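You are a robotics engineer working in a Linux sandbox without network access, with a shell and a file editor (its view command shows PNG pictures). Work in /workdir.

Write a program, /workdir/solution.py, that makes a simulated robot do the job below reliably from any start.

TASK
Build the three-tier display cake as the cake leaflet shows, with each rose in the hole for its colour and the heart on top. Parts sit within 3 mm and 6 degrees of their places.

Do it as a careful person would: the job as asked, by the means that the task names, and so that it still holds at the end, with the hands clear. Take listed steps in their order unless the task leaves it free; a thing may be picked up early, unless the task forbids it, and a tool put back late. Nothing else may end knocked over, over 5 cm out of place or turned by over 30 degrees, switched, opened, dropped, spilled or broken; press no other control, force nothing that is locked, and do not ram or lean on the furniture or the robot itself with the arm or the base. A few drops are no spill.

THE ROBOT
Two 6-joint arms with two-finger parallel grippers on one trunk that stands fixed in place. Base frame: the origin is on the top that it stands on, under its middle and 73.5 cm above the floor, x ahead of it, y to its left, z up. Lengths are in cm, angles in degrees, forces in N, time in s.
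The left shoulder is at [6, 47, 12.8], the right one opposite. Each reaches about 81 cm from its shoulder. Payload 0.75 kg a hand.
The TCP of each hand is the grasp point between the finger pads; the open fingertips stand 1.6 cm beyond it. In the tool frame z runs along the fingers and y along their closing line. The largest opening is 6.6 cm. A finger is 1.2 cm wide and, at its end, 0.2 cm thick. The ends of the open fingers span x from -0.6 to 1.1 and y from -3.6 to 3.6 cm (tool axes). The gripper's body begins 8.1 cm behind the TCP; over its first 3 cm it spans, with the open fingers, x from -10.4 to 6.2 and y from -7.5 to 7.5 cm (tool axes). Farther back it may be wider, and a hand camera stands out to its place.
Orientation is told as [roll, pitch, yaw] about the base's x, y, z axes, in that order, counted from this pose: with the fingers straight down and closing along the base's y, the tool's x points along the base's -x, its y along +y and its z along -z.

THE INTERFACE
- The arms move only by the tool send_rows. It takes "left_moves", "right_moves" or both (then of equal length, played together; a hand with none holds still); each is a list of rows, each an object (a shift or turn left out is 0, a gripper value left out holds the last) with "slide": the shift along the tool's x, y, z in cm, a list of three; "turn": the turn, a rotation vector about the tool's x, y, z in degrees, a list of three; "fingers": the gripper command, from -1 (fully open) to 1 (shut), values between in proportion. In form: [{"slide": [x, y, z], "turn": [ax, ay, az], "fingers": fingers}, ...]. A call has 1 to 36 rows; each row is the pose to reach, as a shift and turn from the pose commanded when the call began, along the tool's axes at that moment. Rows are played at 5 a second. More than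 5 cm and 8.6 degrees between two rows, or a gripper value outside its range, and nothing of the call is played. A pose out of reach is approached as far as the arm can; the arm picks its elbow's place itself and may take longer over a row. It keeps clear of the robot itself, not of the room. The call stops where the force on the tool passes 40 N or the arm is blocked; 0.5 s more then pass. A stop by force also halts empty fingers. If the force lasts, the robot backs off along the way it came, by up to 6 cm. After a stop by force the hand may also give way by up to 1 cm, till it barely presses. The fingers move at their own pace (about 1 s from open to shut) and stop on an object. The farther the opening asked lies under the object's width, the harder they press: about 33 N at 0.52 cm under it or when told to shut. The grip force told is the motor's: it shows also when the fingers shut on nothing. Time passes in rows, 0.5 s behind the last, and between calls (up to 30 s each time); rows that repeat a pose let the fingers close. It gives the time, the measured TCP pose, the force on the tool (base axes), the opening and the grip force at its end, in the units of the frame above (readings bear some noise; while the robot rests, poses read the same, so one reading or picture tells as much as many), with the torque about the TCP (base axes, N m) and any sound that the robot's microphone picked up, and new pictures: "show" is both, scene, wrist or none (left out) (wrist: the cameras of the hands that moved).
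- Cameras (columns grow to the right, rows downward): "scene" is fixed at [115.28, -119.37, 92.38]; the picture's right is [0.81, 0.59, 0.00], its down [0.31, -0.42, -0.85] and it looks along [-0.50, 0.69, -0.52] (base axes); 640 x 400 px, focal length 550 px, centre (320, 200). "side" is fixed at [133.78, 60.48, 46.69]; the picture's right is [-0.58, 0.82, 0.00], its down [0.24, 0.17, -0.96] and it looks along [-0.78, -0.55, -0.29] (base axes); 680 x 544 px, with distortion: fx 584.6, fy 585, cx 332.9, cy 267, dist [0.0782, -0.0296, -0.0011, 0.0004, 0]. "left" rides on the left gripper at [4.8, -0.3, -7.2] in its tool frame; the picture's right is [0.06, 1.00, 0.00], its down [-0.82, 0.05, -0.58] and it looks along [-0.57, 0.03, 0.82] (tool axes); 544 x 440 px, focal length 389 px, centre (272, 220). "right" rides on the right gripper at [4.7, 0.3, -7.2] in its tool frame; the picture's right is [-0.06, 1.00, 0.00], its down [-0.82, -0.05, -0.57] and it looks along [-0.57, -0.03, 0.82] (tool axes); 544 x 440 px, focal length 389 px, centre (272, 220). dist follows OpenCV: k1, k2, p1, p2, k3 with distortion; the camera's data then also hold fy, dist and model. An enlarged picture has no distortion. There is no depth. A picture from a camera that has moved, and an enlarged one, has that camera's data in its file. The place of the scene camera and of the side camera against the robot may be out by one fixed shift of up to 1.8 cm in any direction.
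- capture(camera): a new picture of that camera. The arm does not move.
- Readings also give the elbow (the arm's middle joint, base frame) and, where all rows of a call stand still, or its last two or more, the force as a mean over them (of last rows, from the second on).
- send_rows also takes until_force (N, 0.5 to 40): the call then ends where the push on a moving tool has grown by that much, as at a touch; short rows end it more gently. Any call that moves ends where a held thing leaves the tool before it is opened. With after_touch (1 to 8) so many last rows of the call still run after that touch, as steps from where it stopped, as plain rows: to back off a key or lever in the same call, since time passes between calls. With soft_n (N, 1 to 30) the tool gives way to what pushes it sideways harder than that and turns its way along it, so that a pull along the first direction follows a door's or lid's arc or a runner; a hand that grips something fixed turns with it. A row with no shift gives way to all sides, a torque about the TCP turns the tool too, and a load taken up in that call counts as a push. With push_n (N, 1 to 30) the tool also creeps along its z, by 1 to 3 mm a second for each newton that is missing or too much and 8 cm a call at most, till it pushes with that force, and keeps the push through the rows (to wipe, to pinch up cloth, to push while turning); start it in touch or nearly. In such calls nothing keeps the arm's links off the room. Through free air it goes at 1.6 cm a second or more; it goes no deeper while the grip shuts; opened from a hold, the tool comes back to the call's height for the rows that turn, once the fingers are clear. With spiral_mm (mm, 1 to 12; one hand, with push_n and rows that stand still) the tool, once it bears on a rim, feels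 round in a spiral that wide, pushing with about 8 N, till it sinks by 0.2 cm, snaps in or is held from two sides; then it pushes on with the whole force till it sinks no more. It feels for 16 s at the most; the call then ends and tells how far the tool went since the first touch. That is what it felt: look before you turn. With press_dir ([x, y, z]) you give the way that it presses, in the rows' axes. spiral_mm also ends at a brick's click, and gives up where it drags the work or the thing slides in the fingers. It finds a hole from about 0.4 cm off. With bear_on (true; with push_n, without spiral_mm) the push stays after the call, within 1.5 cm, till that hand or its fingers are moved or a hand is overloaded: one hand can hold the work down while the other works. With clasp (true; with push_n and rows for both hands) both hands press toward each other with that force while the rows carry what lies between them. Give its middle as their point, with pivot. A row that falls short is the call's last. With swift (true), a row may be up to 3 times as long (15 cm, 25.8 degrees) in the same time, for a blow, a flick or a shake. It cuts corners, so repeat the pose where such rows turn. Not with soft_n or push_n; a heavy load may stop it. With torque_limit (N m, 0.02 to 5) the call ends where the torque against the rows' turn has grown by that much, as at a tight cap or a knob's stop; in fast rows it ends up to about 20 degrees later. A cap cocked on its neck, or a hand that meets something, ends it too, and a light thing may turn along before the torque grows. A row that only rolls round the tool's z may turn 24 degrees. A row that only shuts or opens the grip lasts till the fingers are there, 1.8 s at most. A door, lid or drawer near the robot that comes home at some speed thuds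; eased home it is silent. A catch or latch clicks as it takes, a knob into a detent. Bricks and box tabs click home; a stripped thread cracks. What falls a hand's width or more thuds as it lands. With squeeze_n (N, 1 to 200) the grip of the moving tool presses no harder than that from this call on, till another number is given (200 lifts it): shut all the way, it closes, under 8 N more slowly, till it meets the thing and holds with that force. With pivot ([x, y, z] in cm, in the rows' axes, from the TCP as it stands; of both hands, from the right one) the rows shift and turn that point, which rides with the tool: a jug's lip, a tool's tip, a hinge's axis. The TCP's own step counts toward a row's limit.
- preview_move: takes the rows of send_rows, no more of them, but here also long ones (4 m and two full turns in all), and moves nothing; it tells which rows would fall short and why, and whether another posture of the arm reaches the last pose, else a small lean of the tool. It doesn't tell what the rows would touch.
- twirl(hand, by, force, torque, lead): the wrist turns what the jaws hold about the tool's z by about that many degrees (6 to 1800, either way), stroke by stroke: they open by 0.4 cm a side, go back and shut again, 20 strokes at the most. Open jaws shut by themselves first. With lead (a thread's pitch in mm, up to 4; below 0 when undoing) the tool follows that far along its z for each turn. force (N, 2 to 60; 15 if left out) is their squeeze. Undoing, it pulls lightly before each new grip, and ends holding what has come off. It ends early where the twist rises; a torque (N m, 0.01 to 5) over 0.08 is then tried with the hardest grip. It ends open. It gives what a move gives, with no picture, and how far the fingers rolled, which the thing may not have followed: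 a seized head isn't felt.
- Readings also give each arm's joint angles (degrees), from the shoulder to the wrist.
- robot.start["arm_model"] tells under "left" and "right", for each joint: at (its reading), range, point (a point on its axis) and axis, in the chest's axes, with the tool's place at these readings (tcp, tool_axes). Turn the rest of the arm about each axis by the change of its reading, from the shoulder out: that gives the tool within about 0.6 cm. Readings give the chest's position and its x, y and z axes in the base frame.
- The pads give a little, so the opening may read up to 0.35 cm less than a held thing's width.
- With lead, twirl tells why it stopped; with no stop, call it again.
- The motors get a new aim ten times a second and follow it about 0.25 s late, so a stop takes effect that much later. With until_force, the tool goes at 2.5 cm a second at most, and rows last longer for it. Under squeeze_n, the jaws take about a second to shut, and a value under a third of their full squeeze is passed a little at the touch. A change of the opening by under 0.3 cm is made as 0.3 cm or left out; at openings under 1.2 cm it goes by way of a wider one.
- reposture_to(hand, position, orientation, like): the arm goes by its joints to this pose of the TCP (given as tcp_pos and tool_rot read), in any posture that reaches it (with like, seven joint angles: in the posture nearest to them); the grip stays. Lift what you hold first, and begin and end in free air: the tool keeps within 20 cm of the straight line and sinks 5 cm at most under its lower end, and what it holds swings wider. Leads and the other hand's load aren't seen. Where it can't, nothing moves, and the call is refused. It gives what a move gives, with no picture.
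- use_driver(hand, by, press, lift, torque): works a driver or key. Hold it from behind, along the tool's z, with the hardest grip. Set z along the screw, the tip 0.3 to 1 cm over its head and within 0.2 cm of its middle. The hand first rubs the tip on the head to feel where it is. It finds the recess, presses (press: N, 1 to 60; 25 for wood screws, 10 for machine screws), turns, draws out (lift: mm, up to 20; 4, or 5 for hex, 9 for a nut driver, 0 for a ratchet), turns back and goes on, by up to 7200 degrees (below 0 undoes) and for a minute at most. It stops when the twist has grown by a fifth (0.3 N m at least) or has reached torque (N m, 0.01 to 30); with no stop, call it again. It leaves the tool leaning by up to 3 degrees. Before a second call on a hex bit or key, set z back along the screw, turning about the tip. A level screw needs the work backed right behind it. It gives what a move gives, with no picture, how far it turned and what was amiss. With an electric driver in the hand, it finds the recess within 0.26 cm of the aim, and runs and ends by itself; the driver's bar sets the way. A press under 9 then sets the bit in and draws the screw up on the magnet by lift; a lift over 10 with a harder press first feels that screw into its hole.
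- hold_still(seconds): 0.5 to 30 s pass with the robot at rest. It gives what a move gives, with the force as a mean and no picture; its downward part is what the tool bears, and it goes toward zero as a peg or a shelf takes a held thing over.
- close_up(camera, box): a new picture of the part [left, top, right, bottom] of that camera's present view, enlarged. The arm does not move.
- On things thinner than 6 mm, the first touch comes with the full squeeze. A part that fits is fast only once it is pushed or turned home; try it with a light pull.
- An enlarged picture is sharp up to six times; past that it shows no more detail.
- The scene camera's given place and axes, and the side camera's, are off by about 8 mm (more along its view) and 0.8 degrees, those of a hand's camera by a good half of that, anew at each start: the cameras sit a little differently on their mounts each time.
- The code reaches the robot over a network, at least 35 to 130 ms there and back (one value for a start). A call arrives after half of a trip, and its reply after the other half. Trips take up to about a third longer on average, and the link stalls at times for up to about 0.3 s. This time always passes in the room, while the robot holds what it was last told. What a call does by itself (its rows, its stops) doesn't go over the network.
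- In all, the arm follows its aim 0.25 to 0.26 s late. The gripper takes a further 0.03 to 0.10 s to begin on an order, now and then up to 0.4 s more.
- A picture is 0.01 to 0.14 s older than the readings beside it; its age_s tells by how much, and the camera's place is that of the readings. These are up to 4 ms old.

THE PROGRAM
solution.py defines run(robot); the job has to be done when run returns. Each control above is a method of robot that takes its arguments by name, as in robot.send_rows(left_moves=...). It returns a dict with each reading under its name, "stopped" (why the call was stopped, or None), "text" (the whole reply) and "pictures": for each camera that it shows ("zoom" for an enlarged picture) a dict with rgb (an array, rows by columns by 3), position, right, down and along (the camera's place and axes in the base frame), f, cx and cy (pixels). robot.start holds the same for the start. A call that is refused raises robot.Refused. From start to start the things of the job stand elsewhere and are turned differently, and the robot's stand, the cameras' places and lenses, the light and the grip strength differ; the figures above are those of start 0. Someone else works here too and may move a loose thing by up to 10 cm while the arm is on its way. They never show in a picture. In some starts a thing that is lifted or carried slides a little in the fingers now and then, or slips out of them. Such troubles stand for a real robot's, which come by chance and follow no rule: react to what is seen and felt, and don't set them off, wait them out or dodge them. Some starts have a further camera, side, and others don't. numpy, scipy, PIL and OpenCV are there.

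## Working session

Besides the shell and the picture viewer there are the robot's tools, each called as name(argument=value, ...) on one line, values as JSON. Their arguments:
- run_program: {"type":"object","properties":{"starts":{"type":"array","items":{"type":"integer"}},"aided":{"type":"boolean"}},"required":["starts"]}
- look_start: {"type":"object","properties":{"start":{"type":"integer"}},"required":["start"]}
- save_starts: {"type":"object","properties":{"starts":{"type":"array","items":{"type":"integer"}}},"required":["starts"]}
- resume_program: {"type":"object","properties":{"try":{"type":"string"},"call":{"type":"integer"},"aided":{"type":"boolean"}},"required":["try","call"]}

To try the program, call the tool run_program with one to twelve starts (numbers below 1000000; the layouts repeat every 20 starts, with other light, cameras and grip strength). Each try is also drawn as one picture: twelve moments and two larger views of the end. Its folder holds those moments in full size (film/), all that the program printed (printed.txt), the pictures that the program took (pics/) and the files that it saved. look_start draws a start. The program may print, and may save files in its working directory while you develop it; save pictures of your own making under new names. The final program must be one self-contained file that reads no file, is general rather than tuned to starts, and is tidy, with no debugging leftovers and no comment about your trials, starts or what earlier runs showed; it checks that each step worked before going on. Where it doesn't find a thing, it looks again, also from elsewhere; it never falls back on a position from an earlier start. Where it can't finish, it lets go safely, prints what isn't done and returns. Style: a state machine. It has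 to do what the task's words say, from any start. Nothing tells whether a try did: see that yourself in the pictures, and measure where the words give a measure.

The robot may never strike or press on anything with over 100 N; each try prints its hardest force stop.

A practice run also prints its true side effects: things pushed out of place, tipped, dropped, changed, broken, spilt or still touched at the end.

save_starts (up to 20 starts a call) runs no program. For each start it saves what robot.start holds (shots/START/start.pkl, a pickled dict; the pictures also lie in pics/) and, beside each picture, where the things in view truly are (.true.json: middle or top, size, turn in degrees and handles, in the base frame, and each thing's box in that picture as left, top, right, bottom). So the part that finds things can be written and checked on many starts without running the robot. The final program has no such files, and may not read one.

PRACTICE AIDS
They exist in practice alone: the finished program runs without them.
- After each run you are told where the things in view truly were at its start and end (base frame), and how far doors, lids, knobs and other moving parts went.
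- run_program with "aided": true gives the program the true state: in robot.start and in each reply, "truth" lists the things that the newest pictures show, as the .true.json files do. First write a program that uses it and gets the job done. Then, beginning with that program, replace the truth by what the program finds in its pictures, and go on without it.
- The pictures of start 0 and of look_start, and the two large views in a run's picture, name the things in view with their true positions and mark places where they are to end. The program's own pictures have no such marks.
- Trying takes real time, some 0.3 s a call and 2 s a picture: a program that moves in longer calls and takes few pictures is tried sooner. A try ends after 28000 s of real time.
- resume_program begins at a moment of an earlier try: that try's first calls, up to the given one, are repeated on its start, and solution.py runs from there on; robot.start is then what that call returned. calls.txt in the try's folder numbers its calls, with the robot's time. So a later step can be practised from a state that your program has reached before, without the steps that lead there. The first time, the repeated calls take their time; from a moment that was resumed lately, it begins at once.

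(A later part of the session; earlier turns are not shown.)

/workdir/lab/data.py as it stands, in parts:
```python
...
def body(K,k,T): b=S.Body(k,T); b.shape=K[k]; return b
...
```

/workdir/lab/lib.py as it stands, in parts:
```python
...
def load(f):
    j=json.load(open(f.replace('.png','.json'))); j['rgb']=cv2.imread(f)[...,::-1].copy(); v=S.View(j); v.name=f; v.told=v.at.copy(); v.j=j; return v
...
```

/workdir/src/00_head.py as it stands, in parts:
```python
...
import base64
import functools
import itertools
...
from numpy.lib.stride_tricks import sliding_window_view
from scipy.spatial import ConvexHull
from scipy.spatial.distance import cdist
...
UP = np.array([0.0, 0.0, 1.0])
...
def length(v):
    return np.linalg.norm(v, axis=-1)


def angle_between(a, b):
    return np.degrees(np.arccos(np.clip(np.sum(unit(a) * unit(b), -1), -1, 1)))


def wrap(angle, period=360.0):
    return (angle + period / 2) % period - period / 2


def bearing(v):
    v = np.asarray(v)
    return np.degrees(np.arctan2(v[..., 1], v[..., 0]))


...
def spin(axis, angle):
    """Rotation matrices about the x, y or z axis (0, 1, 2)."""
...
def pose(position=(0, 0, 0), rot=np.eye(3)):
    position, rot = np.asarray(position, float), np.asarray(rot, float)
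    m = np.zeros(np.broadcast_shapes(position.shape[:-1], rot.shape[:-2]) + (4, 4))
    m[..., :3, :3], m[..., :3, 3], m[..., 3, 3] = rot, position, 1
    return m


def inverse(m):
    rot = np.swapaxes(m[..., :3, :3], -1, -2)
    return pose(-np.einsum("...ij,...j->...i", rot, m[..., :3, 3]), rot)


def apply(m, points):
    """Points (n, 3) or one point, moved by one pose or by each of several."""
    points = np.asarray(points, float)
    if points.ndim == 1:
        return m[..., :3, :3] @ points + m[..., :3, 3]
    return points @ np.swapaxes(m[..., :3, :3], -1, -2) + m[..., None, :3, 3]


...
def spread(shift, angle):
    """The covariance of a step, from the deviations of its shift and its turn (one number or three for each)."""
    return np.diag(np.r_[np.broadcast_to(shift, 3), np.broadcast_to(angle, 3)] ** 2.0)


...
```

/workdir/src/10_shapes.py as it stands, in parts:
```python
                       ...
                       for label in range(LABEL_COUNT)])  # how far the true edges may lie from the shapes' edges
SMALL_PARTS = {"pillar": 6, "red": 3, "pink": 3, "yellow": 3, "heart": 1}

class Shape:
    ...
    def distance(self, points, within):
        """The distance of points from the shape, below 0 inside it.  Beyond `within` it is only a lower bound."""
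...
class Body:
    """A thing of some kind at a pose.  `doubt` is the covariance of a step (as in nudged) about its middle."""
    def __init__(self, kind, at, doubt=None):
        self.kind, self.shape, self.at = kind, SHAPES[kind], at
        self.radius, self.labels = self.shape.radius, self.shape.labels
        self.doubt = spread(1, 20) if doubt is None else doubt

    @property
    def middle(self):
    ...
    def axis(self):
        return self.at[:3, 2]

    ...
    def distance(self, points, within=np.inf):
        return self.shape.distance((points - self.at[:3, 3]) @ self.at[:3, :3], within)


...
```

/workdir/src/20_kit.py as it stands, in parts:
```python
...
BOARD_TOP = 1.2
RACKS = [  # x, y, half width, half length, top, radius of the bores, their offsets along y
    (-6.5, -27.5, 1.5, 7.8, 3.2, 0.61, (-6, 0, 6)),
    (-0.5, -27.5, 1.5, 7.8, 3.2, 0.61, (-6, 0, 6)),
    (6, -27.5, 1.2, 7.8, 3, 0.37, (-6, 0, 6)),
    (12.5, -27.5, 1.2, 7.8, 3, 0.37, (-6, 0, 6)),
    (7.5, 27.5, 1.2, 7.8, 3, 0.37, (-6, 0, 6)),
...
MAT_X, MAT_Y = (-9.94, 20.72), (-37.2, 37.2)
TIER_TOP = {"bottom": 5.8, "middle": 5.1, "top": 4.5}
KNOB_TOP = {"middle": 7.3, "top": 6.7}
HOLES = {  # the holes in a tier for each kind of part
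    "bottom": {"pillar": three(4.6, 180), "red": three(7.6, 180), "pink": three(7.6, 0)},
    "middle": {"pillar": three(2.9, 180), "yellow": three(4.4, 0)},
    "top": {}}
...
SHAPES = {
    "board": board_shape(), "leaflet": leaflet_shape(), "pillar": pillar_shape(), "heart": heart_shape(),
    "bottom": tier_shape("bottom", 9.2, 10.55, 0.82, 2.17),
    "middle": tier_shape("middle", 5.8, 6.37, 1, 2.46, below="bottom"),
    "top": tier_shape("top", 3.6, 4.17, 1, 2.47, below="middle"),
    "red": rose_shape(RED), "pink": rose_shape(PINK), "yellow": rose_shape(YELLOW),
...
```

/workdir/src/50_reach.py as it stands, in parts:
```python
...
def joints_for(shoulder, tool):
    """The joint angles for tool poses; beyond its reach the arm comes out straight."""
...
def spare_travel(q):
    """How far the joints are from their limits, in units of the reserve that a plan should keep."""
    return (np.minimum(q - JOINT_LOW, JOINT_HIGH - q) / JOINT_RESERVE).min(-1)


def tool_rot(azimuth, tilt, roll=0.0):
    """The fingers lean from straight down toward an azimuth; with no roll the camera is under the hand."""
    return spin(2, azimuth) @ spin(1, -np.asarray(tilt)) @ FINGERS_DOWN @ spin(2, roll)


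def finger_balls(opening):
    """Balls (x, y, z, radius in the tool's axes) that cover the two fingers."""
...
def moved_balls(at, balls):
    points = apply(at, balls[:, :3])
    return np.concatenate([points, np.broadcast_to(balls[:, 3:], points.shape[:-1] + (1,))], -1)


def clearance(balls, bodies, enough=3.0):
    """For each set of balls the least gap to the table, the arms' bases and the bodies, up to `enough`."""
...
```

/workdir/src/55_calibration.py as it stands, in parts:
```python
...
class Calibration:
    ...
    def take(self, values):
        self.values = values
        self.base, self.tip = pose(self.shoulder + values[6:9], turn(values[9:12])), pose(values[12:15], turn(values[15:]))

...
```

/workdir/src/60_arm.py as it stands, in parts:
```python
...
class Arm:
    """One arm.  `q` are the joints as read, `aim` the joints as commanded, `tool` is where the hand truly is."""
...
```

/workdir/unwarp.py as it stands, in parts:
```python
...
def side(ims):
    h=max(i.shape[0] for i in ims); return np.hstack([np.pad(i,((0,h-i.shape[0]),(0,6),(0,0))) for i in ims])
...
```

```bash
cd /workdir && cat > src/70_plan.py <<'EOF'

# ---------------------------------------------------------------------------------------------- places

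SUNK = {"pillar": 1.8, "red": 1.67, "pink": 1.67, "yellow": 1.67, "heart": 1.76, "middle": 0.7, "top": 0.7}
PILLAR_RISE = 4.0  # from a tier's top to the feet of the next
SYMMETRY = {"heart": 6, "middle": 3, "top": 3}  # how many turns of a part about its axis fit its place
LEAFLET_STEPS = [("bottom", ("pillar",)), ("bottom", ("pink", "red")), ("bottom", ("middle",)), ("middle", ("pillar",)),
                 ("middle", ("yellow",)), ("middle", ("top",)), ("top", ("heart",))]


class Place:
    """Where a part of some kind can be put, counted from the body that bears it.  `sunk` is how deep it goes in."""

    def __init__(self, kind, bearer, offset, sunk):
        self.kind, self.bearer, self.offset, self.sunk = kind, bearer, offset, sunk

    @property
    def at(self):
        return self.bearer.at @ self.offset

    def poses(self):
        """All the poses in which a part is in this place."""
        count = SYMMETRY.get(self.kind, len(SPINS)) if self.sunk or self.kind not in SYMMETRY else 1
        return self.at @ pose(rot=spin(2, np.arange(count) * 360 / count))

    def holds(self, body):
        """Whether a body sits in this place, as far as pictures can tell."""
        if body.kind != self.kind:
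            return False
        at = inverse(self.at) @ body.at
        turned = wrap(bearing(at[:3, 0]), 360 / SYMMETRY[self.kind]) if self.kind in SYMMETRY else 0
        tilt_limit = 14 if self.kind in ROSES else 5
        middle = np.array([0, 0, 2.7]) if self.kind in ROSES else body.shape.middle
        return length(apply(at, middle) - middle) < 0.27 and angle_between(at[:3, 2], UP) < tilt_limit and abs(turned) < 6


def places_on(tier, kind):
    """The places on a tier for a kind of part."""
    if kind == "heart":
        offsets = [UP * (KNOB_TOP[tier.kind] - SUNK[kind])]
    elif kind in TIER_TOP:
        offsets = [UP * (TIER_TOP[tier.kind] + PILLAR_RISE)]
    else:
        offsets = HOLES[tier.kind][kind] + UP * (TIER_TOP[tier.kind] - SUNK[kind])
    return [Place(kind, tier, pose(offset), SUNK[kind]) for offset in offsets]


def resting_places(kind, board, bodies):
    """Where a part can be put down to be taken anew: free bores of the racks first, then free spots to lie on."""
    loose = [body for body in bodies if body is not board]

    def room(points):
        return np.min([body.distance(apply(board.at, points), 9) for body in loose], 0)

    if kind in SMALL_PARTS:
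        bores = np.array([(x, y + offset, top) for x, y, _, _, top, radius, offsets in RACKS for offset in offsets
                          if (radius > 0.5) == (kind == "pillar")])
        for bore in bores[room(bores) > 2]:
            yield Place(kind, board, pose(bore - SUNK[kind] * UP), SUNK[kind])
    shape = SHAPES[kind]
    spots = np.array(list(itertools.product(np.arange(-17, 19, 1.0), np.arange(-50, 51, 1.0), [0])))
    beyond = np.maximum(np.maximum(MAT_X[0] - spots[:, 0], spots[:, 0] - MAT_X[1]), np.abs(spots[:, 1]) - MAT_Y[1])
    spots[:, 2] = np.where(beyond < 0, BOARD_TOP, 0)
    racks = np.min([length(np.maximum(np.abs(spots[:, :2] - (x, y)) - (wide, long), 0)) for x, y, wide, long, *_ in RACKS], 0)
    free = np.minimum.reduce([room(spots + UP), racks + 1, np.abs(beyond - 0.4) + 1]) - shape.radius
    free[apply(board.at, spots)[:, 0] > 62] = 0
    worth = np.minimum(free, 3) - 0.02 * np.abs(spots[:, 1]) - 0.5 * (beyond > 0)
    rest = pose(shape.half[0] * UP, spin(1, 90)) @ pose(-shape.middle) if kind in SMALL_PARTS else pose()
    for _ in range(14):
        best = np.where(free > 0.7, worth, -np.inf).argmax()
        if free[best] > 0.7:
            free[length(spots - spots[best]) < 8] = 0
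            for angle in range(0, 360 if kind in SMALL_PARTS else 120, 30):
                yield Place(kind, board, pose(spots[best], spin(2, angle)) @ rest, 0)


# ---------------------------------------------------------------------------------------------- grasps

PAD = np.array([0.45, 0, 1.0])  # where the fingers are to bear on a part, in the tool's axes
SPINS = np.arange(0, 360, 15)
TILTS = np.array([-120, -100, -80, -65, -50, -35, -20, 0, 15, 27, 36, 43, 50, 56, 62, 68, 75, 82, 90, 105, 120, 140, 160])
GRIPS = {  # height on the part, width, the spins at which it can be taken so (None: all), and how good a hold it is
    "pillar": [(3.5, 1.5, None, 0.2), (4.2, 1.5, None, 0)],
    "heart": [(4.6, 0.62, (90, 270), 0.3), (4.9, 4.5, (0, 180), 0)],
    "middle": [(6.4, 1.72, None, 0)], "top": [(5.8, 1.72, None, 0)],
    **{colour: [(2.9, 2.6, None, 0)] for colour in ROSES}}
FINGER_ROOM = 0.55  # between each open finger and the part
FINGER_GAP, HAND_GAP = 0.3, 1.0  # the gaps to other things that count as one unit of safety


class Grasps:
    """The ways to hold a kind of part: a table of tool poses in the part's axes, by grip and tilt and then by spin."""

    def __init__(self, kind):
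        rows = [(*grip, tilt) for grip in GRIPS[kind] for tilt in TILTS if kind in SMALL_PARTS or 0 <= tilt < 80]
        self.kind, self.widths = kind, np.array([row[1] for row in rows])
        self.tools = np.array([pose(height * UP, tool_rot(SPINS, tilt)) @ pose(-PAD) for height, *_, tilt in rows])
        self.allowed = np.array([np.isin(SPINS, spins or SPINS) for _, _, spins, *_ in rows])
        self.worth = np.array([hold - 0.006 * abs(tilt - 48) for *_, hold, tilt in rows])[:, None]

    def safety(self, arm, at, bodies, allowed=True):
        """For each grasp on a part at a pose how safe the arm's posture is; 1 is ample, under 0 it can't be."""
        tools = at @ self.tools
        result = np.where(allowed, np.minimum(spare_travel(arm.joints_for(tools)), 2), -1)
        for width in np.unique(self.widths):
            some = (result > 0) & (self.widths == width)[:, None]
            if some.any():
                result[some] = tool_safety(arm, tools[some], width + 2 * FINGER_ROOM, bodies, Body(self.kind, at))
        return result

    def at_place(self, arm, place, bodies):
        """For each grasp how safely the part can be put in a place, at the best of its turns there."""
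        table = self.safety(arm, place.at, bodies)
        return np.max([np.roll(table, shift, 1) for shift in range(0, len(SPINS), len(SPINS) // len(place.poses()))], 0)

    def best(self, *tables):
        """The index of the best grasp for all of the tables, and its least safety."""
        least = np.min(tables, 0)
        merit = np.minimum(least, 1.2) + 0.1 * np.sum(tables, 0) + self.worth * np.clip(least, 0, 1)
        index = np.unravel_index(merit.argmax(), merit.shape)
        return index, least[index]


grasps_of = functools.cache(Grasps)


def tool_safety(arm, tools, opening, bodies, part):
    """How safe the arm is at tool poses where its open fingers stand about a part."""
    q = arm.joints_for(tools)
    result = np.minimum(spare_travel(q), 2)
    for balls, things, gap_wanted in ((moved_balls(tools, finger_balls(opening)), bodies, FINGER_GAP),
                                      (arm.balls(q, opening), bodies + [part], HAND_GAP)):
        some = result > 0
        if some.any():
            result[some] = np.minimum(result[some], clearance(balls[some], things, 2 * gap_wanted) / gap_wanted)
    return result


@dataclasses.dataclass
class Transfer:
    """A part that an arm is to take by a grasp (an index into the table) and put in a place."""

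    arm: Arm
    part: Body
    grasp: tuple
    place: Place
    safety: float
    final: bool = True


class Planner:
    """Chooses the next transfer among the bodies as they lie now."""

    def __init__(self, arms, board, bodies):
        self.arms, self.board, self.bodies = arms, board, bodies

    def others(self, part):
        return [body for body in self.bodies if body is not part]

    @functools.cache
    def picking(self, arm, part):
        grasps = grasps_of(part.kind)
        table = grasps.safety(arm, part.at, self.others(part), grasps.allowed)
        return np.minimum(table, 2 - 0.35 * part.failures[arm.side])

    @functools.cache
    def placing(self, arm, place):
        near = [body for body in self.bodies if length(body.middle - apply(place.at, SHAPES[place.kind].middle)) > 1.5]
        return grasps_of(place.kind).at_place(arm, place, near)

    def direct(self, part, place):
        """The safest way to bring a part to a place in one go."""
        return max((Transfer(arm, part, *self.pair(arm, part, place)) for arm in self.arms), key=lambda t: t.safety)

    def pair(self, arm, part, place):
        grasp, safety = grasps_of(part.kind).best(self.picking(arm, part), self.placing(arm, place))
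        return grasp, place, safety

    def allotted(self, parts, places):
        """Direct transfers that fill the places with parts of their kinds, shared out so that all are safest."""
        transfers = []
        for kind in sorted({place.kind for place in places}):
            table = [[self.direct(part, place) for place in places if place.kind == kind] for part in parts if part.kind == kind]
            if table:
                costs = [[-min(max(t.safety, 0), 1) ** 0.5 - 0.01 * t.safety for t in row] for row in table]
                transfers += [table[row][column] for row, column in zip(*linear_sum_assignment(costs))]
        return transfers

    def urgency(self, transfer, places):
        """How hard the transfer would be once the other places are filled."""
        grasps = grasps_of(transfer.part.kind)
        filled = self.others(transfer.part) + [Body(p.kind, p.at) for p in places if p is not transfer.place]
        later = grasps.best(self.picking(transfer.arm, transfer.part), grasps.at_place(transfer.arm, transfer.place, filled))
        return 0.01 * length(transfer.place.at[:3, 3] - transfer.arm.shoulder) - min(later[1], 1)

    def by_way_of_rest(self, part, place, enough):
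        """A transfer to a resting place from which the part can go on to its place, or else lies better."""
        grasps, others, best = grasps_of(part.kind), self.others(part), None
        for rest in resting_places(part.kind, self.board, others):
            tables = {arm: grasps.at_place(arm, rest, others) for arm in self.arms}
            first = max((Transfer(arm, part, grasp, rest, safety, False) for arm in self.arms
                         for grasp, safety in [grasps.best(self.picking(arm, part), tables[arm])]), key=lambda t: t.safety)
            onward = max(grasps.best(np.where(grasps.allowed, tables[arm], -1), self.placing(arm, place))[1] for arm in self.arms)
            first.safety = min(first.safety, onward)
            if best is None or first.safety > best.safety:
                best = first
            if best.safety >= enough:
                break
        return best

    def choose(self, parts, places):
        """The next transfer toward filling the places, or None."""
        transfers = self.allotted(parts, places)
        detours = None
        for needed in (0.7, 0.35, 0.02):
            safe = [transfer for transfer in transfers if transfer.safety >= needed]
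            if safe:
                return max(safe, key=lambda transfer: self.urgency(transfer, places))
            if detours is None:
                detours = []
                for part in sorted(parts, key=lambda part: -max(self.picking(arm, part).max() for arm in self.arms)):
                    place = min((p for p in places if p.kind == part.kind), default=None,
                                key=lambda p: not any(t.place is p and t.part is part for t in transfers))
                    detour = place and self.by_way_of_rest(part, place, 1)
                    detours += [detour] if detour else []
                    if detour and detour.safety >= 1:
                        break
            detour = max(detours, key=lambda transfer: transfer.safety, default=None)
            if detour and detour.safety >= needed:
                return detour
        return None
EOF
python3 - <<'EOF'
s=open('src/00_head.py').read().replace('import functools','import collections\nimport dataclasses\nimport functools').replace('from scipy.spatial import','from scipy.optimize import linear_sum_assignment\nfrom scipy.spatial import'); open('src/00_head.py','w').write(s)
s=open('src/10_shapes.py').read().replace('SMALL_PARTS = ','ROSES = ("red", "pink", "yellow")\nSMALL_PARTS = ').replace('''        self.doubt = spread(1, 20) if doubt is None else doubt
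''','''        self.doubt = spread(1, 20) if doubt is None else doubt
        self.seat, self.failures = None, collections.Counter()
'''); open('src/10_shapes.py','w').write(s)
EOF
cat > lab/p1.py <<'EOF'
from fit_run import *
class Rob:
    def __init__(s,r):
        d=pickle.load(open(f'/workdir/runs/{r}/log.pkl','rb'))[0]; s.start=d
def play(r,verbose=True):
    F=pickle.load(open(f'/workdir/lab/fits/{r}.pkl','rb')); B=[S.Body(k,at) for k,at,t in F['bodies']]; arms=[S.Arm(Rob(r),s) for s in('left','right')]
    for a in arms: a.calibration.take(0*a.calibration.values)
    out=[]; t0=time.time()
    for tier,kinds in S.LEAFLET_STEPS:
        T=[b for b in B if b.kind==tier]
        if not T: break
        places=[p for k in kinds for p in S.places_on(T[0],k)]; n=0
        while places and n<12:
            parts=[b for b in B if b.kind in kinds and not b.seat]; n+=1
            if not parts: out.append('[missing]'); break
            t=S.Planner(arms,B[0],B).choose(parts,places)
            if t is None: out.append('[NONE %s]'%[(b.kind,b.middle.round().tolist(),b.axis.round(1).tolist()) for b in parts]); break
            g=S.grasps_of(t.part.kind); tau=round(S.angle_between(g.tools[t.grasp][:3,2],-S.UP)*np.sign(g.tools[t.grasp][2,0]*-1+1e-6))
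            out.append('%s%s%s%d:%.1f'%('' if t.final else '*R' if t.place.sunk else '*L',t.part.kind[:3],t.arm.side[0].upper(),tau,t.safety))
            t.part.at=t.place.at
            if t.final: t.part.seat=t.place; places.remove(t.place)
    print(r[9:],' '.join(out),'t%d'%(time.time()-t0),flush=True)
if __name__=='__main__':
    for i in sys.argv[1:] or range(20): play(COLLECTED[int(i)])
EOF
python3 lab/p1.py; cat net/v1.log | tail -2
```

```text
0 pilR-50:1.2 pilR43:2.0 pilR75:1.1 pinR43:1.5 redR43:1.5 redR50:1.5 pinL50:1.5 pinR62:1.2 *LredL140:0.2 redL82:1.0 midL50:2.0 pilR43:0.8 pilR43:0.7 pilR90:0.2 yelL50:1.5 yelR43:1.5 *LyelR62:1.0 yelR82:1.3 topL50:2.0 [missing] t11
1 pilR50:2.0 pilR50:2.0 pilR50:2.0 pinR50:1.3 redL50:1.5 redR75:1.8 pinL50:1.5 redR43:1.5 pinR43:1.5 midL50:2.0 pilR50:2.0 pilR50:2.0 *LpilR120:0.7 pilR50:0.7 yelL50:1.5 yelR50:1.5 yelL36:0.2 topL50:2.0 [missing] t9
10 pilR50:2.0 pilR56:1.7 pilR50:2.0 redR75:1.5 redL50:1.5 redR50:1.5 pinR50:1.5 pinL50:1.5 [NONE [('pink', [50.0, -22.0, 2.0], [0.9, 0.5, 0.1])]] midL50:2.0 pilR62:1.0 pilR90:1.2 pilR90:1.2 yelR50:0.7 [NONE [('yellow', [40.0, -12.0, 3.0], [-0.0, 0.0, -1.0])]] topL50:2.0 [missing] t6
22 pilR50:2.0 pilR50:2.0 pilR50:2.0 pinR56:0.9 redR43:1.5 redL43:1.5 redR15:1.1 pinL43:1.5 [NONE [('pink', [68.0, -1.0, 3.0], [0.0, -0.0, 1.0])]] midL50:2.0 pilR50:1.7 pilR50:1.9 pilR50:2.0 yelR50:1.5 yelL50:1.5 [NONE [('yellow', [57.0, -30.0, 2.0], [1.0, 0.2, 0.2])]] topL50:2.0 [NONE [('heart', [62.0, 19.0, 2.0], [0.7, -0.7, -0.1])]] t11
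26 pilR50:2.0 pilR50:2.0 pilR50:2.0 redR43:1.5 pinL27:1.5 pinR27:1.5 redL50:1.5 pinR50:1.5 *LredR105:1.1 redR75:1.8 midL50:2.0 pilL50:2.0 pilR50:2.0 pilR50:2.0 yelL50:1.5 yelR50:1.5 yelR36:0.2 topL50:2.0 [NONE [('heart', [40.0, 30.0, 2.0], [1.0, 0.1, -0.1])]] t12
27 pilR50:2.0 pilR50:2.0 pilR43:2.0 pinR27:1.5 redL50:1.5 redR50:1.5 pinL56:1.3 redR43:1.5 pinR50:1.5 midL50:2.0 pilR50:2.0 pilR50:2.0 pilR50:2.0 yelL50:1.5 yelR50:1.5 yelR36:0.2 topL50:2.0 [NONE [('heart', [58.0, 30.0, 2.0], [1.0, 0.1, -0.1])]] t13
3 pilR43:2.0 pilL50:1.9 pilR50:2.0 pinR62:1.1 redR50:1.5 redR50:1.5 pinR50:1.5 *RredL27:1.5 redL50:1.5 pinL50:0.5 midL50:2.0 pilR90:1.2 pilL56:2.0 pilR50:2.0 yelR50:1.5 yelL50:1.5 [NONE [('yellow', [70.0, -25.0, 2.0], [-0.0, 0.0, 1.0])]] topL56:2.0 [NONE [('heart', [56.0, 17.0, 2.0], [0.9, -0.4, -0.1])]] t12
4 pilR50:2.0 pilR50:2.0 pilR50:2.0 pinL27:1.5 pinR50:1.3 pinR27:1.5 redL50:1.5 redR50:1.5 redR27:1.5 midL50:2.0 pilR50:1.2 pilR50:2.0 pilR50:2.0 yelL50:1.5 yelR43:1.5 yelR82:0.3 topL50:2.0 [NONE [('heart', [64.0, 0.0, 5.0], [0.7, 0.6, -0.4])]] t15
5 pilR50:2.0 pilR50:2.0 pilR50:2.0 pinL27:1.5 pinR50:1.3 pinR15:1.7 redL50:1.5 redR43:1.5 redR62:0.1 midL50:2.0 pilR50:2.0 pilR50:2.0 pilR50:2.0 yelR50:1.5 yelR36:0.2 [missing] topL50:2.0 [NONE [('heart', [57.0, 33.0, 2.0], [0.9, 0.3, -0.1])]] t20
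8 pilR50:2.0 pilR50:2.0 pilR43:2.0 redR43:1.5 pinL50:1.5 redL50:1.5 pinR50:1.2 pinR43:1.5 redR50:1.5 midL50:2.0 pilR50:1.6 pilR50:2.0 pilR50:2.0 yelL50:1.5 yelR50:1.5 yelR50:1.5 topL50:2.0 [NONE [('heart', [53.0, 13.0, 2.0], [-0.4, 0.9, -0.1])]] t12
9 pilR50:2.0 pilR43:2.0 pilR50:2.0 pinR27:1.5 pinL50:1.3 redR50:1.5 redR50:1.5 redL50:1.5 pinR50:1.5 midL50:2.0 pilR50:1.3 pilR50:2.0 pilR50:2.0 yelR50:1.5 yelL50:1.5 yelL36:0.2 topL50:2.0 [NONE [('heart', [59.0, 35.0, 2.0], [-0.7, -0.7, -0.1])]] t17
11 pilR50:2.0 pilR50:2.0 pilR50:2.0 pinL27:1.5 pinR50:1.3 pinR27:1.5 redL43:1.5 redR50:1.5 redR43:1.5 midL50:2.0 pilR50:2.0 pilR82:1.2 pilR50:2.0 yelL50:1.5 yelR50:1.5 yelR36:0.2 topL50:2.0 [NONE [('heart', [62.0, 32.0, 2.0], [-0.8, -0.5, -0.1])]] t12
12 pilR50:2.0 pilR50:2.0 pilR50:2.0 pinR27:1.5 pinL27:1.5 redR50:1.5 redR43:1.5 redL50:1.5 *LpinR140:0.7 pinR-50:0.9 midL50:2.0 pilR50:2.0 pilR50:2.0 pilR50:2.0 yelR50:1.5 yelR36:0.2 yelR36:0.2 topL50:2.0 [NONE [('heart', [53.0, 27.0, 2.0], [-0.2, 0.9, 0.3])]] t23
13 pilR50:2.0 pilR50:2.0 pilR50:2.0 redR27:0.8 pinL50:1.1 pinR50:1.3 redL50:1.5 redR43:1.5 pinR50:1.5 midL50:2.0 pilR50:1.1 pilR82:1.3 pilR50:2.0 yelL50:1.5 yelR50:1.5 yelR36:0.2 [missing] t6
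14 pilR50:2.0 pilR50:2.0 pilR50:2.0 pinR36:1.1 redR50:1.5 redR50:1.5 redL43:1.5 pinR50:1.5 pinL50:1.5 midL50:2.0 pilR50:1.3 pilR75:1.9 pilR50:2.0 yelL50:1.5 *LyelR120:0.6 yelR82:1.0 [NONE [('yellow', [29.0, -31.0, 2.0], [-0.0, -0.0, -1.0])]] topL43:2.0 [NONE [('heart', [61.0, 17.0, 2.0], [-0.3, -0.9, -0.1])]] t16
15 pilR50:2.0 pilR50:2.0 pilR50:2.0 redR43:1.5 pinR50:1.3 pinL50:1.5 redL50:1.5 redR50:1.5 pinR50:1.5 midL50:2.0 pilL50:2.0 pilR43:1.5 pilR82:1.7 yelL50:1.5 yelR43:1.5 *LyelR105:0.0 yelR82:0.3 topL56:2.0 [NONE [('heart', [61.0, 22.0, 2.0], [1.0, 0.2, -0.1])]] t15
16 pilR50:2.0 pilR50:2.0 pilR50:2.0 pinL27:1.5 redR50:1.5 redL50:1.5 pinR50:1.5 pinL50:1.5 *LredR140:0.2 *LredR82:1.2 redR62:1.5 midL50:2.0 pilR50:2.0 pilR50:2.0 pilR50:2.0 yelR50:1.5 yelL50:1.5 yelR36:0.2 topL50:2.0 [NONE [('heart', [66.0, 36.0, 2.0], [0.7, -0.7, -0.1])]] t13
17 pilR50:2.0 pilR50:2.0 pilR50:2.0 redR43:1.5 pinL27:1.5 redR50:1.5 redL43:1.5 pinL43:1.5 pinR82:0.5 midL50:2.0 pilR50:2.0 pilR82:1.2 pilR50:2.0 yelL56:0.9 yelR50:1.5 *RyelL62:0.2 yelL36:0.2 [missing] t9
18 pilR50:2.0 pilR50:2.0 pilR50:2.0 pinR50:1.3 redL43:1.5 redR50:1.5 pinL50:1.5 pinR50:1.5 *LredR140:0.4 *RredR68:1.2 redR50:1.5 midL50:2.0 pilR50:2.0 pilR50:2.0 pilR50:2.0 yelL50:1.5 yelR50:1.5 yelR36:0.2 topL50:2.0 [NONE [('heart', [59.0, 8.0, 2.0], [-1.0, -0.0, -0.1])]] t12
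19 pilR43:2.0 pilR50:2.0 pilR50:2.0 pinR50:1.3 redL43:1.5 redR43:1.5 pinL50:1.5 pinR50:1.5 *LredR140:0.2 redL43:0.2 midL50:2.0 pilR50:2.0 pilR50:2.0 pilR50:2.0 yelL50:1.5 yelR50:1.5 yelR36:0.2 topL50:2.0 [NONE [('heart', [61.0, 4.0, 2.0], [-0.8, -0.5, -0.1])]] t19
4750 loss 0.5442 t 1106
5000 loss 0.5188 t 1168
```

```bash
cd /workdir; tail -3 net/v1.log; wc -l src/*.py; ls lab exp; cat src/00_head.py src/10_shapes.py
```

```text
4750 loss 0.5442 t 1106
5000 loss 0.5188 t 1168
5250 loss 0.5028 t 1234
   136 src/00_head.py
   186 src/10_shapes.py
    94 src/20_kit.py
    44 src/25_net.py
   199 src/30_views.py
   153 src/40_search.py
   101 src/50_reach.py
    56 src/55_calibration.py
   135 src/60_arm.py
   231 src/70_plan.py
  1649 src/99_weights.py
  2984 total
exp:
base.py
collect.py
e1.py
e2.py
e3.py
e4.py
rec.py
s1.py

lab:
c2.py
chk.py
d1.py
data.py
e1.py
e2.py
e3.py
e4.py
em3.pkl
em3.py
err.pkl
f1.py
f2.py
f3.py
fing.pkl
fing.py
fit_run.py
fits
fix1.py
fix2.py
g1.pkl
g1.py
g2.py
g3.pkl
g3.py
g4.py
glob_fit.py
kit.json
kit.py
kit_new.json
kit_template.txt
l0.py
l1.py
label.py
lib.py
m1.py
n1.py
p1.py
pack.py
runs.py
train.py
"""Builds the three-tier display cake as its leaflet shows.

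Lengths are in cm and angles in degrees, unless a name says otherwise.  A pose is a 4 x 4 matrix.
"""
import base64
import collections
import dataclasses
import functools
import itertools
import zlib

import cv2
import numpy as np
from numpy.lib.stride_tricks import sliding_window_view
from scipy.optimize import linear_sum_assignment
from scipy.spatial import ConvexHull
from scipy.spatial.distance import cdist
from scipy.spatial.transform import Rotation

cv2.setNumThreads(1)
UP = np.array([0.0, 0.0, 1.0])


# ---------------------------------------------------------------------------------------------- poses

def unit(v):
    v = np.asarray(v, float)
    return v / np.maximum(np.linalg.norm(v, axis=-1, keepdims=True), 1e-12)


def length(v):
    return np.linalg.norm(v, axis=-1)


def angle_between(a, b):
    return np.degrees(np.arccos(np.clip(np.sum(unit(a) * unit(b), -1), -1, 1)))


def wrap(angle, period=360.0):
    return (angle + period / 2) % period - period / 2


def bearing(v):
    v = np.asarray(v)
    return np.degrees(np.arctan2(v[..., 1], v[..., 0]))


def heading(angle):
    a = np.radians(angle)
    return np.stack([np.cos(a), np.sin(a), 0 * a], -1)


def spin(axis, angle):
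    """Rotation matrices about the x, y or z axis (0, 1, 2)."""
    a = np.radians(angle)
    i, j = (axis + 1) % 3, (axis + 2) % 3
    m = np.zeros(np.shape(a) + (3, 3))
    m[..., axis, axis] = 1
    m[..., i, i] = m[..., j, j] = np.cos(a)
    m[..., j, i] = np.sin(a)
    m[..., i, j] = -np.sin(a)
    return m


def turn(rotvec):
    return Rotation.from_rotvec(rotvec, degrees=True).as_matrix()


def turn_of(rot):
    return Rotation.from_matrix(rot).as_rotvec(degrees=True)


def turn_onto(a, b):
    """The shortest rotation that takes direction a to direction b."""
    axis = np.cross(unit(a), unit(b))
    if length(axis) < 1e-9:
        axis = np.cross(a, [0.6, 0.8, 0.1])
    return turn(unit(axis) * angle_between(a, b))


def pose(position=(0, 0, 0), rot=np.eye(3)):
    position, rot = np.asarray(position, float), np.asarray(rot, float)
    m = np.zeros(np.broadcast_shapes(position.shape[:-1], rot.shape[:-2]) + (4, 4))
    m[..., :3, :3], m[..., :3, 3], m[..., 3, 3] = rot, position, 1
    return m


def inverse(m):
    rot = np.swapaxes(m[..., :3, :3], -1, -2)
    return pose(-np.einsum("...ij,...j->...i", rot, m[..., :3, 3]), rot)


def apply(m, points):
    """Points (n, 3) or one point, moved by one pose or by each of several."""
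    points = np.asarray(points, float)
    if points.ndim == 1:
        return m[..., :3, :3] @ points + m[..., :3, 3]
    return points @ np.swapaxes(m[..., :3, :3], -1, -2) + m[..., None, :3, 3]


def nudged(m, step, about=None):
    """The pose shifted by step[:3] and turned by step[3:] about a point (base axes)."""
    about = m[:3, 3] if about is None else about
    rot = turn(step[3:])
    return pose(about + step[:3] + rot @ (m[:3, 3] - about), rot @ m[:3, :3])


def gap(a, b, about=None):
    """The step that nudged() needs to take pose a to pose b."""
    about = a[:3, 3] if about is None else about
    move = b @ inverse(a)
    return np.r_[apply(move, about) - about, turn_of(move[:3, :3])]


def raised(m, shift):
    m = np.array(m)
    m[..., :3, 3] += shift
    return m



def spread(shift, angle):
    """The covariance of a step, from the deviations of its shift and its turn (one number or three for each)."""
    return np.diag(np.r_[np.broadcast_to(shift, 3), np.broadcast_to(angle, 3)] ** 2.0)


def lever(arm):
    """Changes a step about one point into the same step about the point that lies `arm` away."""
    m = np.eye(6)
    m[:3, 3:] = np.radians(np.cross(np.eye(3), arm)).T
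    return m


def steps_between(a, b):
    """The steps from each of some poses to each of others, about their own origins."""
    return np.hstack([b[:, :3, 3] - a[:, :3, 3], turn_of(b[:, :3, :3] @ np.swapaxes(a[:, :3, :3], 1, 2))])

# ---------------------------------------------------------------------------------------------- shapes

(OTHER, MAT, RACK, BORE, ICING, TRIM, PLATE, FOOT, KNOB, SOCKET, RED_RING, PINK_RING, YELLOW_RING,
 PILLAR, SPIGOT, CAP, RED, PINK, YELLOW, STEM, HEART, PIN, FINGER, LEAFLET) = range(24)
LABEL_COUNT = 24
NOTHING = -1
LABEL_BLUR = np.array([{RED: 0.07, PINK: 0.07, YELLOW: 0.07, STEM: 0.035, TRIM: 0.05, LEAFLET: 0.1}.get(label, 0.02)
                       for label in range(LABEL_COUNT)])  # how far the true edges may lie from the shapes' edges
ROSES = ("red", "pink", "yellow")
SMALL_PARTS = {"pillar": 6, "red": 3, "pink": 3, "yellow": 3, "heart": 1}


class Shape:
    """A rigid thing made of turned profiles and convex blocks whose surfaces carry labels.

    A profile is (x, y, [(z, radius, label of the band up to the next point), ...]); a block is
    (corners, label).  For clearance the thing counts as its blocks and its drums (x, y, z0, z1, radius).
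    """

    def __init__(self, profiles=(), blocks=(), drums=()):
        bands, rims, corners = [], [], []
        for x, y, points in profiles:
            rims += [(x, y, z, r) for z, r, _ in points if r > 0]
            for (z0, r0, label), (z1, r1, _) in zip(points, points[1:]):
                bands.append((x, y, z0, r0, z1 if abs(z1 - z0) > 1e-3 else z0 + 1e-3, r1, label))
        self.bands, self.rims = np.array(bands).reshape(-1, 7), np.array(rims).reshape(-1, 4)
        self.drums = np.array(drums, float).reshape(-1, 5)
        self.blocks, edges = [], []
        for points, label in blocks:
            points = np.array(points, float)
            hull = ConvexHull(points)
            self.blocks.append((np.unique(hull.equations.round(7), axis=0), label))
            corners.append(points)
            for face, neighbours in enumerate(hull.neighbors):
                for k, other in enumerate(neighbours):
                    if other > face and hull.equations[face, :3] @ hull.equations[other, :3] < 0.999:
                        edges.append(points[np.delete(hull.simplices[face], k)])
        self.edges = np.array(edges).reshape(-1, 2, 3)
        circle = heading(np.arange(0, 360, 30))
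        corners += [np.array([x, y, z]) + r * circle for x, y, z, r in self.rims]
        self.corners = np.vstack(corners)
        self.middle = (self.corners.min(0) + self.corners.max(0)) / 2
        self.half = np.ptp(self.corners, axis=0) / 2
        self.radius = length(self.corners - self.middle).max()
        self.labels = sorted({int(b) for b in self.bands[:, 6]} | {label for _, label in self.blocks})

    def cast(self, origin, rays):
        """How far each ray goes till it meets the shape, and the label that it meets."""
        far, label = np.full(len(rays), np.inf), np.full(len(rays), NOTHING)
        if len(self.bands):
            x, y, z0, r0, z1, r1, names = self.bands.T
            slope = (r1 - r0) / (z1 - z0)
            ox, oy, r = origin[0] - x, origin[1] - y, r0 + slope * (origin[2] - z0)
            dx, dy, dz = rays.T[:, :, None]
            a = dx * dx + dy * dy - (slope * dz) ** 2
            b = ox * dx + oy * dy - r * slope * dz
            with np.errstate(invalid="ignore", divide="ignore"):
                root = np.sqrt(b * b - a * (ox * ox + oy * oy - r * r))
                for t in ((-b - root) / a, (-b + root) / a):
                    z = origin[2] + t * dz
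                    t = np.where((t > 0) & ((z - z0) * (z - z1) <= 0), t, np.inf)
                    first, nearest = t.argmin(1), t.min(1)
                    label = np.where(nearest < far, names[first].astype(int), label)
                    far = np.minimum(far, nearest)
        for planes, name in self.blocks:
            rate = rays @ planes[:, :3].T
            t = -(planes[:, :3] @ origin + planes[:, 3]) / np.where(rate == 0, 1e-12, rate)
            enter = np.where(rate < 0, t, -np.inf).max(1)
            hit = (enter > 0) & (enter < np.where(rate >= 0, t, np.inf).min(1)) & (enter < far)
            far, label = np.where(hit, enter, far), np.where(hit, name, label)
        return far, label

    def curves(self, eye, spacing):
        """Points and tangents on all the curves that can be an outline as seen from the eye."""
        points, tangents = [], []
        for x, y, z, r in self.rims:
            count = int(np.clip(2 * np.pi * r / spacing, 10, 72))
            out = heading((np.arange(count) + 0.37) * 360 / count)
            points.append(np.array([x, y, z]) + r * out)
            tangents.append(out[:, [1, 0, 2]] * [-1, 1, 0])
        lines = list(self.edges)
        for x, y, z0, r0, z1, r1, _ in self.bands:
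            to_eye = eye - (x, y, z0)
            cosine = (r0 + (r1 - r0) / (z1 - z0) * to_eye[2]) / max(length(to_eye[:2]), 1e-9)
            if abs(cosine) < 1 and abs(z1 - z0) > 0.01:
                for out in heading(bearing(to_eye) + np.degrees(np.arccos(cosine)) * np.array([1, -1])):
                    lines.append((np.array([x, y, z0]) + r0 * out, np.array([x, y, z1]) + r1 * out))
        for a, b in lines:
            count = int(np.clip(length(b - a) / spacing, 1, 60))
            points.append(a + (b - a) * ((np.arange(count) + 0.5) / count)[:, None])
            tangents.append(np.tile(unit(b - a), (count, 1)))
        return np.vstack(points), np.vstack(tangents)

    def distance(self, points, within):
        """The distance of points from the shape, below 0 inside it.  Beyond `within` it is only a lower bound."""
        result = length(np.maximum(np.abs(points - self.middle) - self.half, 0))
        near = result < within
        points = points[near]
        nearest = np.full(len(points), np.inf)
        for x, y, z0, z1, r in self.drums:
            out = np.hypot(points[:, 0] - x, points[:, 1] - y) - r
            above = np.abs(points[:, 2] - (z0 + z1) / 2) - (z1 - z0) / 2
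            beyond = np.hypot(np.maximum(out, 0), np.maximum(above, 0))
            nearest = np.minimum(nearest, beyond + np.minimum(np.maximum(out, above), 0))
        for planes, _ in self.blocks:
            nearest = np.minimum(nearest, (planes[:, :3] @ points.T + planes[:, 3:]).max(0))
        result[near] = nearest
        return result


def box(xs, ys, zs):
    return list(itertools.product(xs, ys, zs))


def disc(x, y, z, radius, label):
    return x, y, [(z + 0.004, radius, label), (z + 0.004, 0, None)]


def three(radius, first):
    """Three places round a circle."""
    return radius * heading(first + np.array([0, 120, 240]))


class Body:
    """A thing of some kind at a pose.  `doubt` is the covariance of a step (as in nudged) about its middle."""

    def __init__(self, kind, at, doubt=None):
        self.kind, self.shape, self.at = kind, SHAPES[kind], at
        self.radius, self.labels = self.shape.radius, self.shape.labels
        self.doubt = spread(1, 20) if doubt is None else doubt
        self.seat, self.failures = None, collections.Counter()

    @property
    def middle(self):
        return apply(self.at, self.shape.middle)

    @property
    def axis(self):
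        return self.at[:3, 2]

    def cast(self, origin, rays):
        far, label = np.full(len(rays), np.inf), np.full(len(rays), NOTHING)
        to_middle = self.middle - origin
        near = to_middle @ to_middle - (rays @ to_middle) ** 2 < (1.05 * self.shape.radius) ** 2
        if near.any():
            far[near], label[near] = self.shape.cast(apply(inverse(self.at), origin), rays[near] @ self.at[:3, :3])
        return far, label

    def distance(self, points, within=np.inf):
        return self.shape.distance((points - self.at[:3, 3]) @ self.at[:3, :3], within)


class Cloud:
    """Balls (x, y, z, radius) that cover an arm.  Like a body, it can hide things and be in the way."""

    labels = [FINGER]

    def __init__(self, balls):
        self.centres, self.radii = balls[:, :3], balls[:, 3]
        self.middle = (self.centres.min(0) + self.centres.max(0)) / 2
        self.radius = (length(self.centres - self.middle) + self.radii).max()

    def cast(self, origin, rays):
        far = np.full(len(rays), np.inf)
        for centre, radius in zip(self.centres - origin, self.radii):
            along = rays @ centre
            inside = radius ** 2 - centre @ centre + along ** 2
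            hit = (inside > 0) & (along > radius)
            far[hit] = np.minimum(far[hit], along[hit] - np.sqrt(inside[hit]))
        return far, np.where(np.isfinite(far), FINGER, NOTHING)

    def distance(self, points, within=np.inf):
        flat = points.reshape(-1, 3)
        return (cdist(flat, self.centres) - self.radii).min(1).reshape(points.shape[:-1])


def cast_all(bodies, origin, rays):
    """For each ray the distance, the label and the index of the first body that it meets."""
    far, label, index = np.full(len(rays), np.inf), np.full(len(rays), NOTHING), np.full(len(rays), -1)
    for i, body in enumerate(bodies):
        t, name = body.cast(origin, rays)
        hit = t < far
        far[hit], label[hit], index[hit] = t[hit], name[hit], i
    return far, label, index
```

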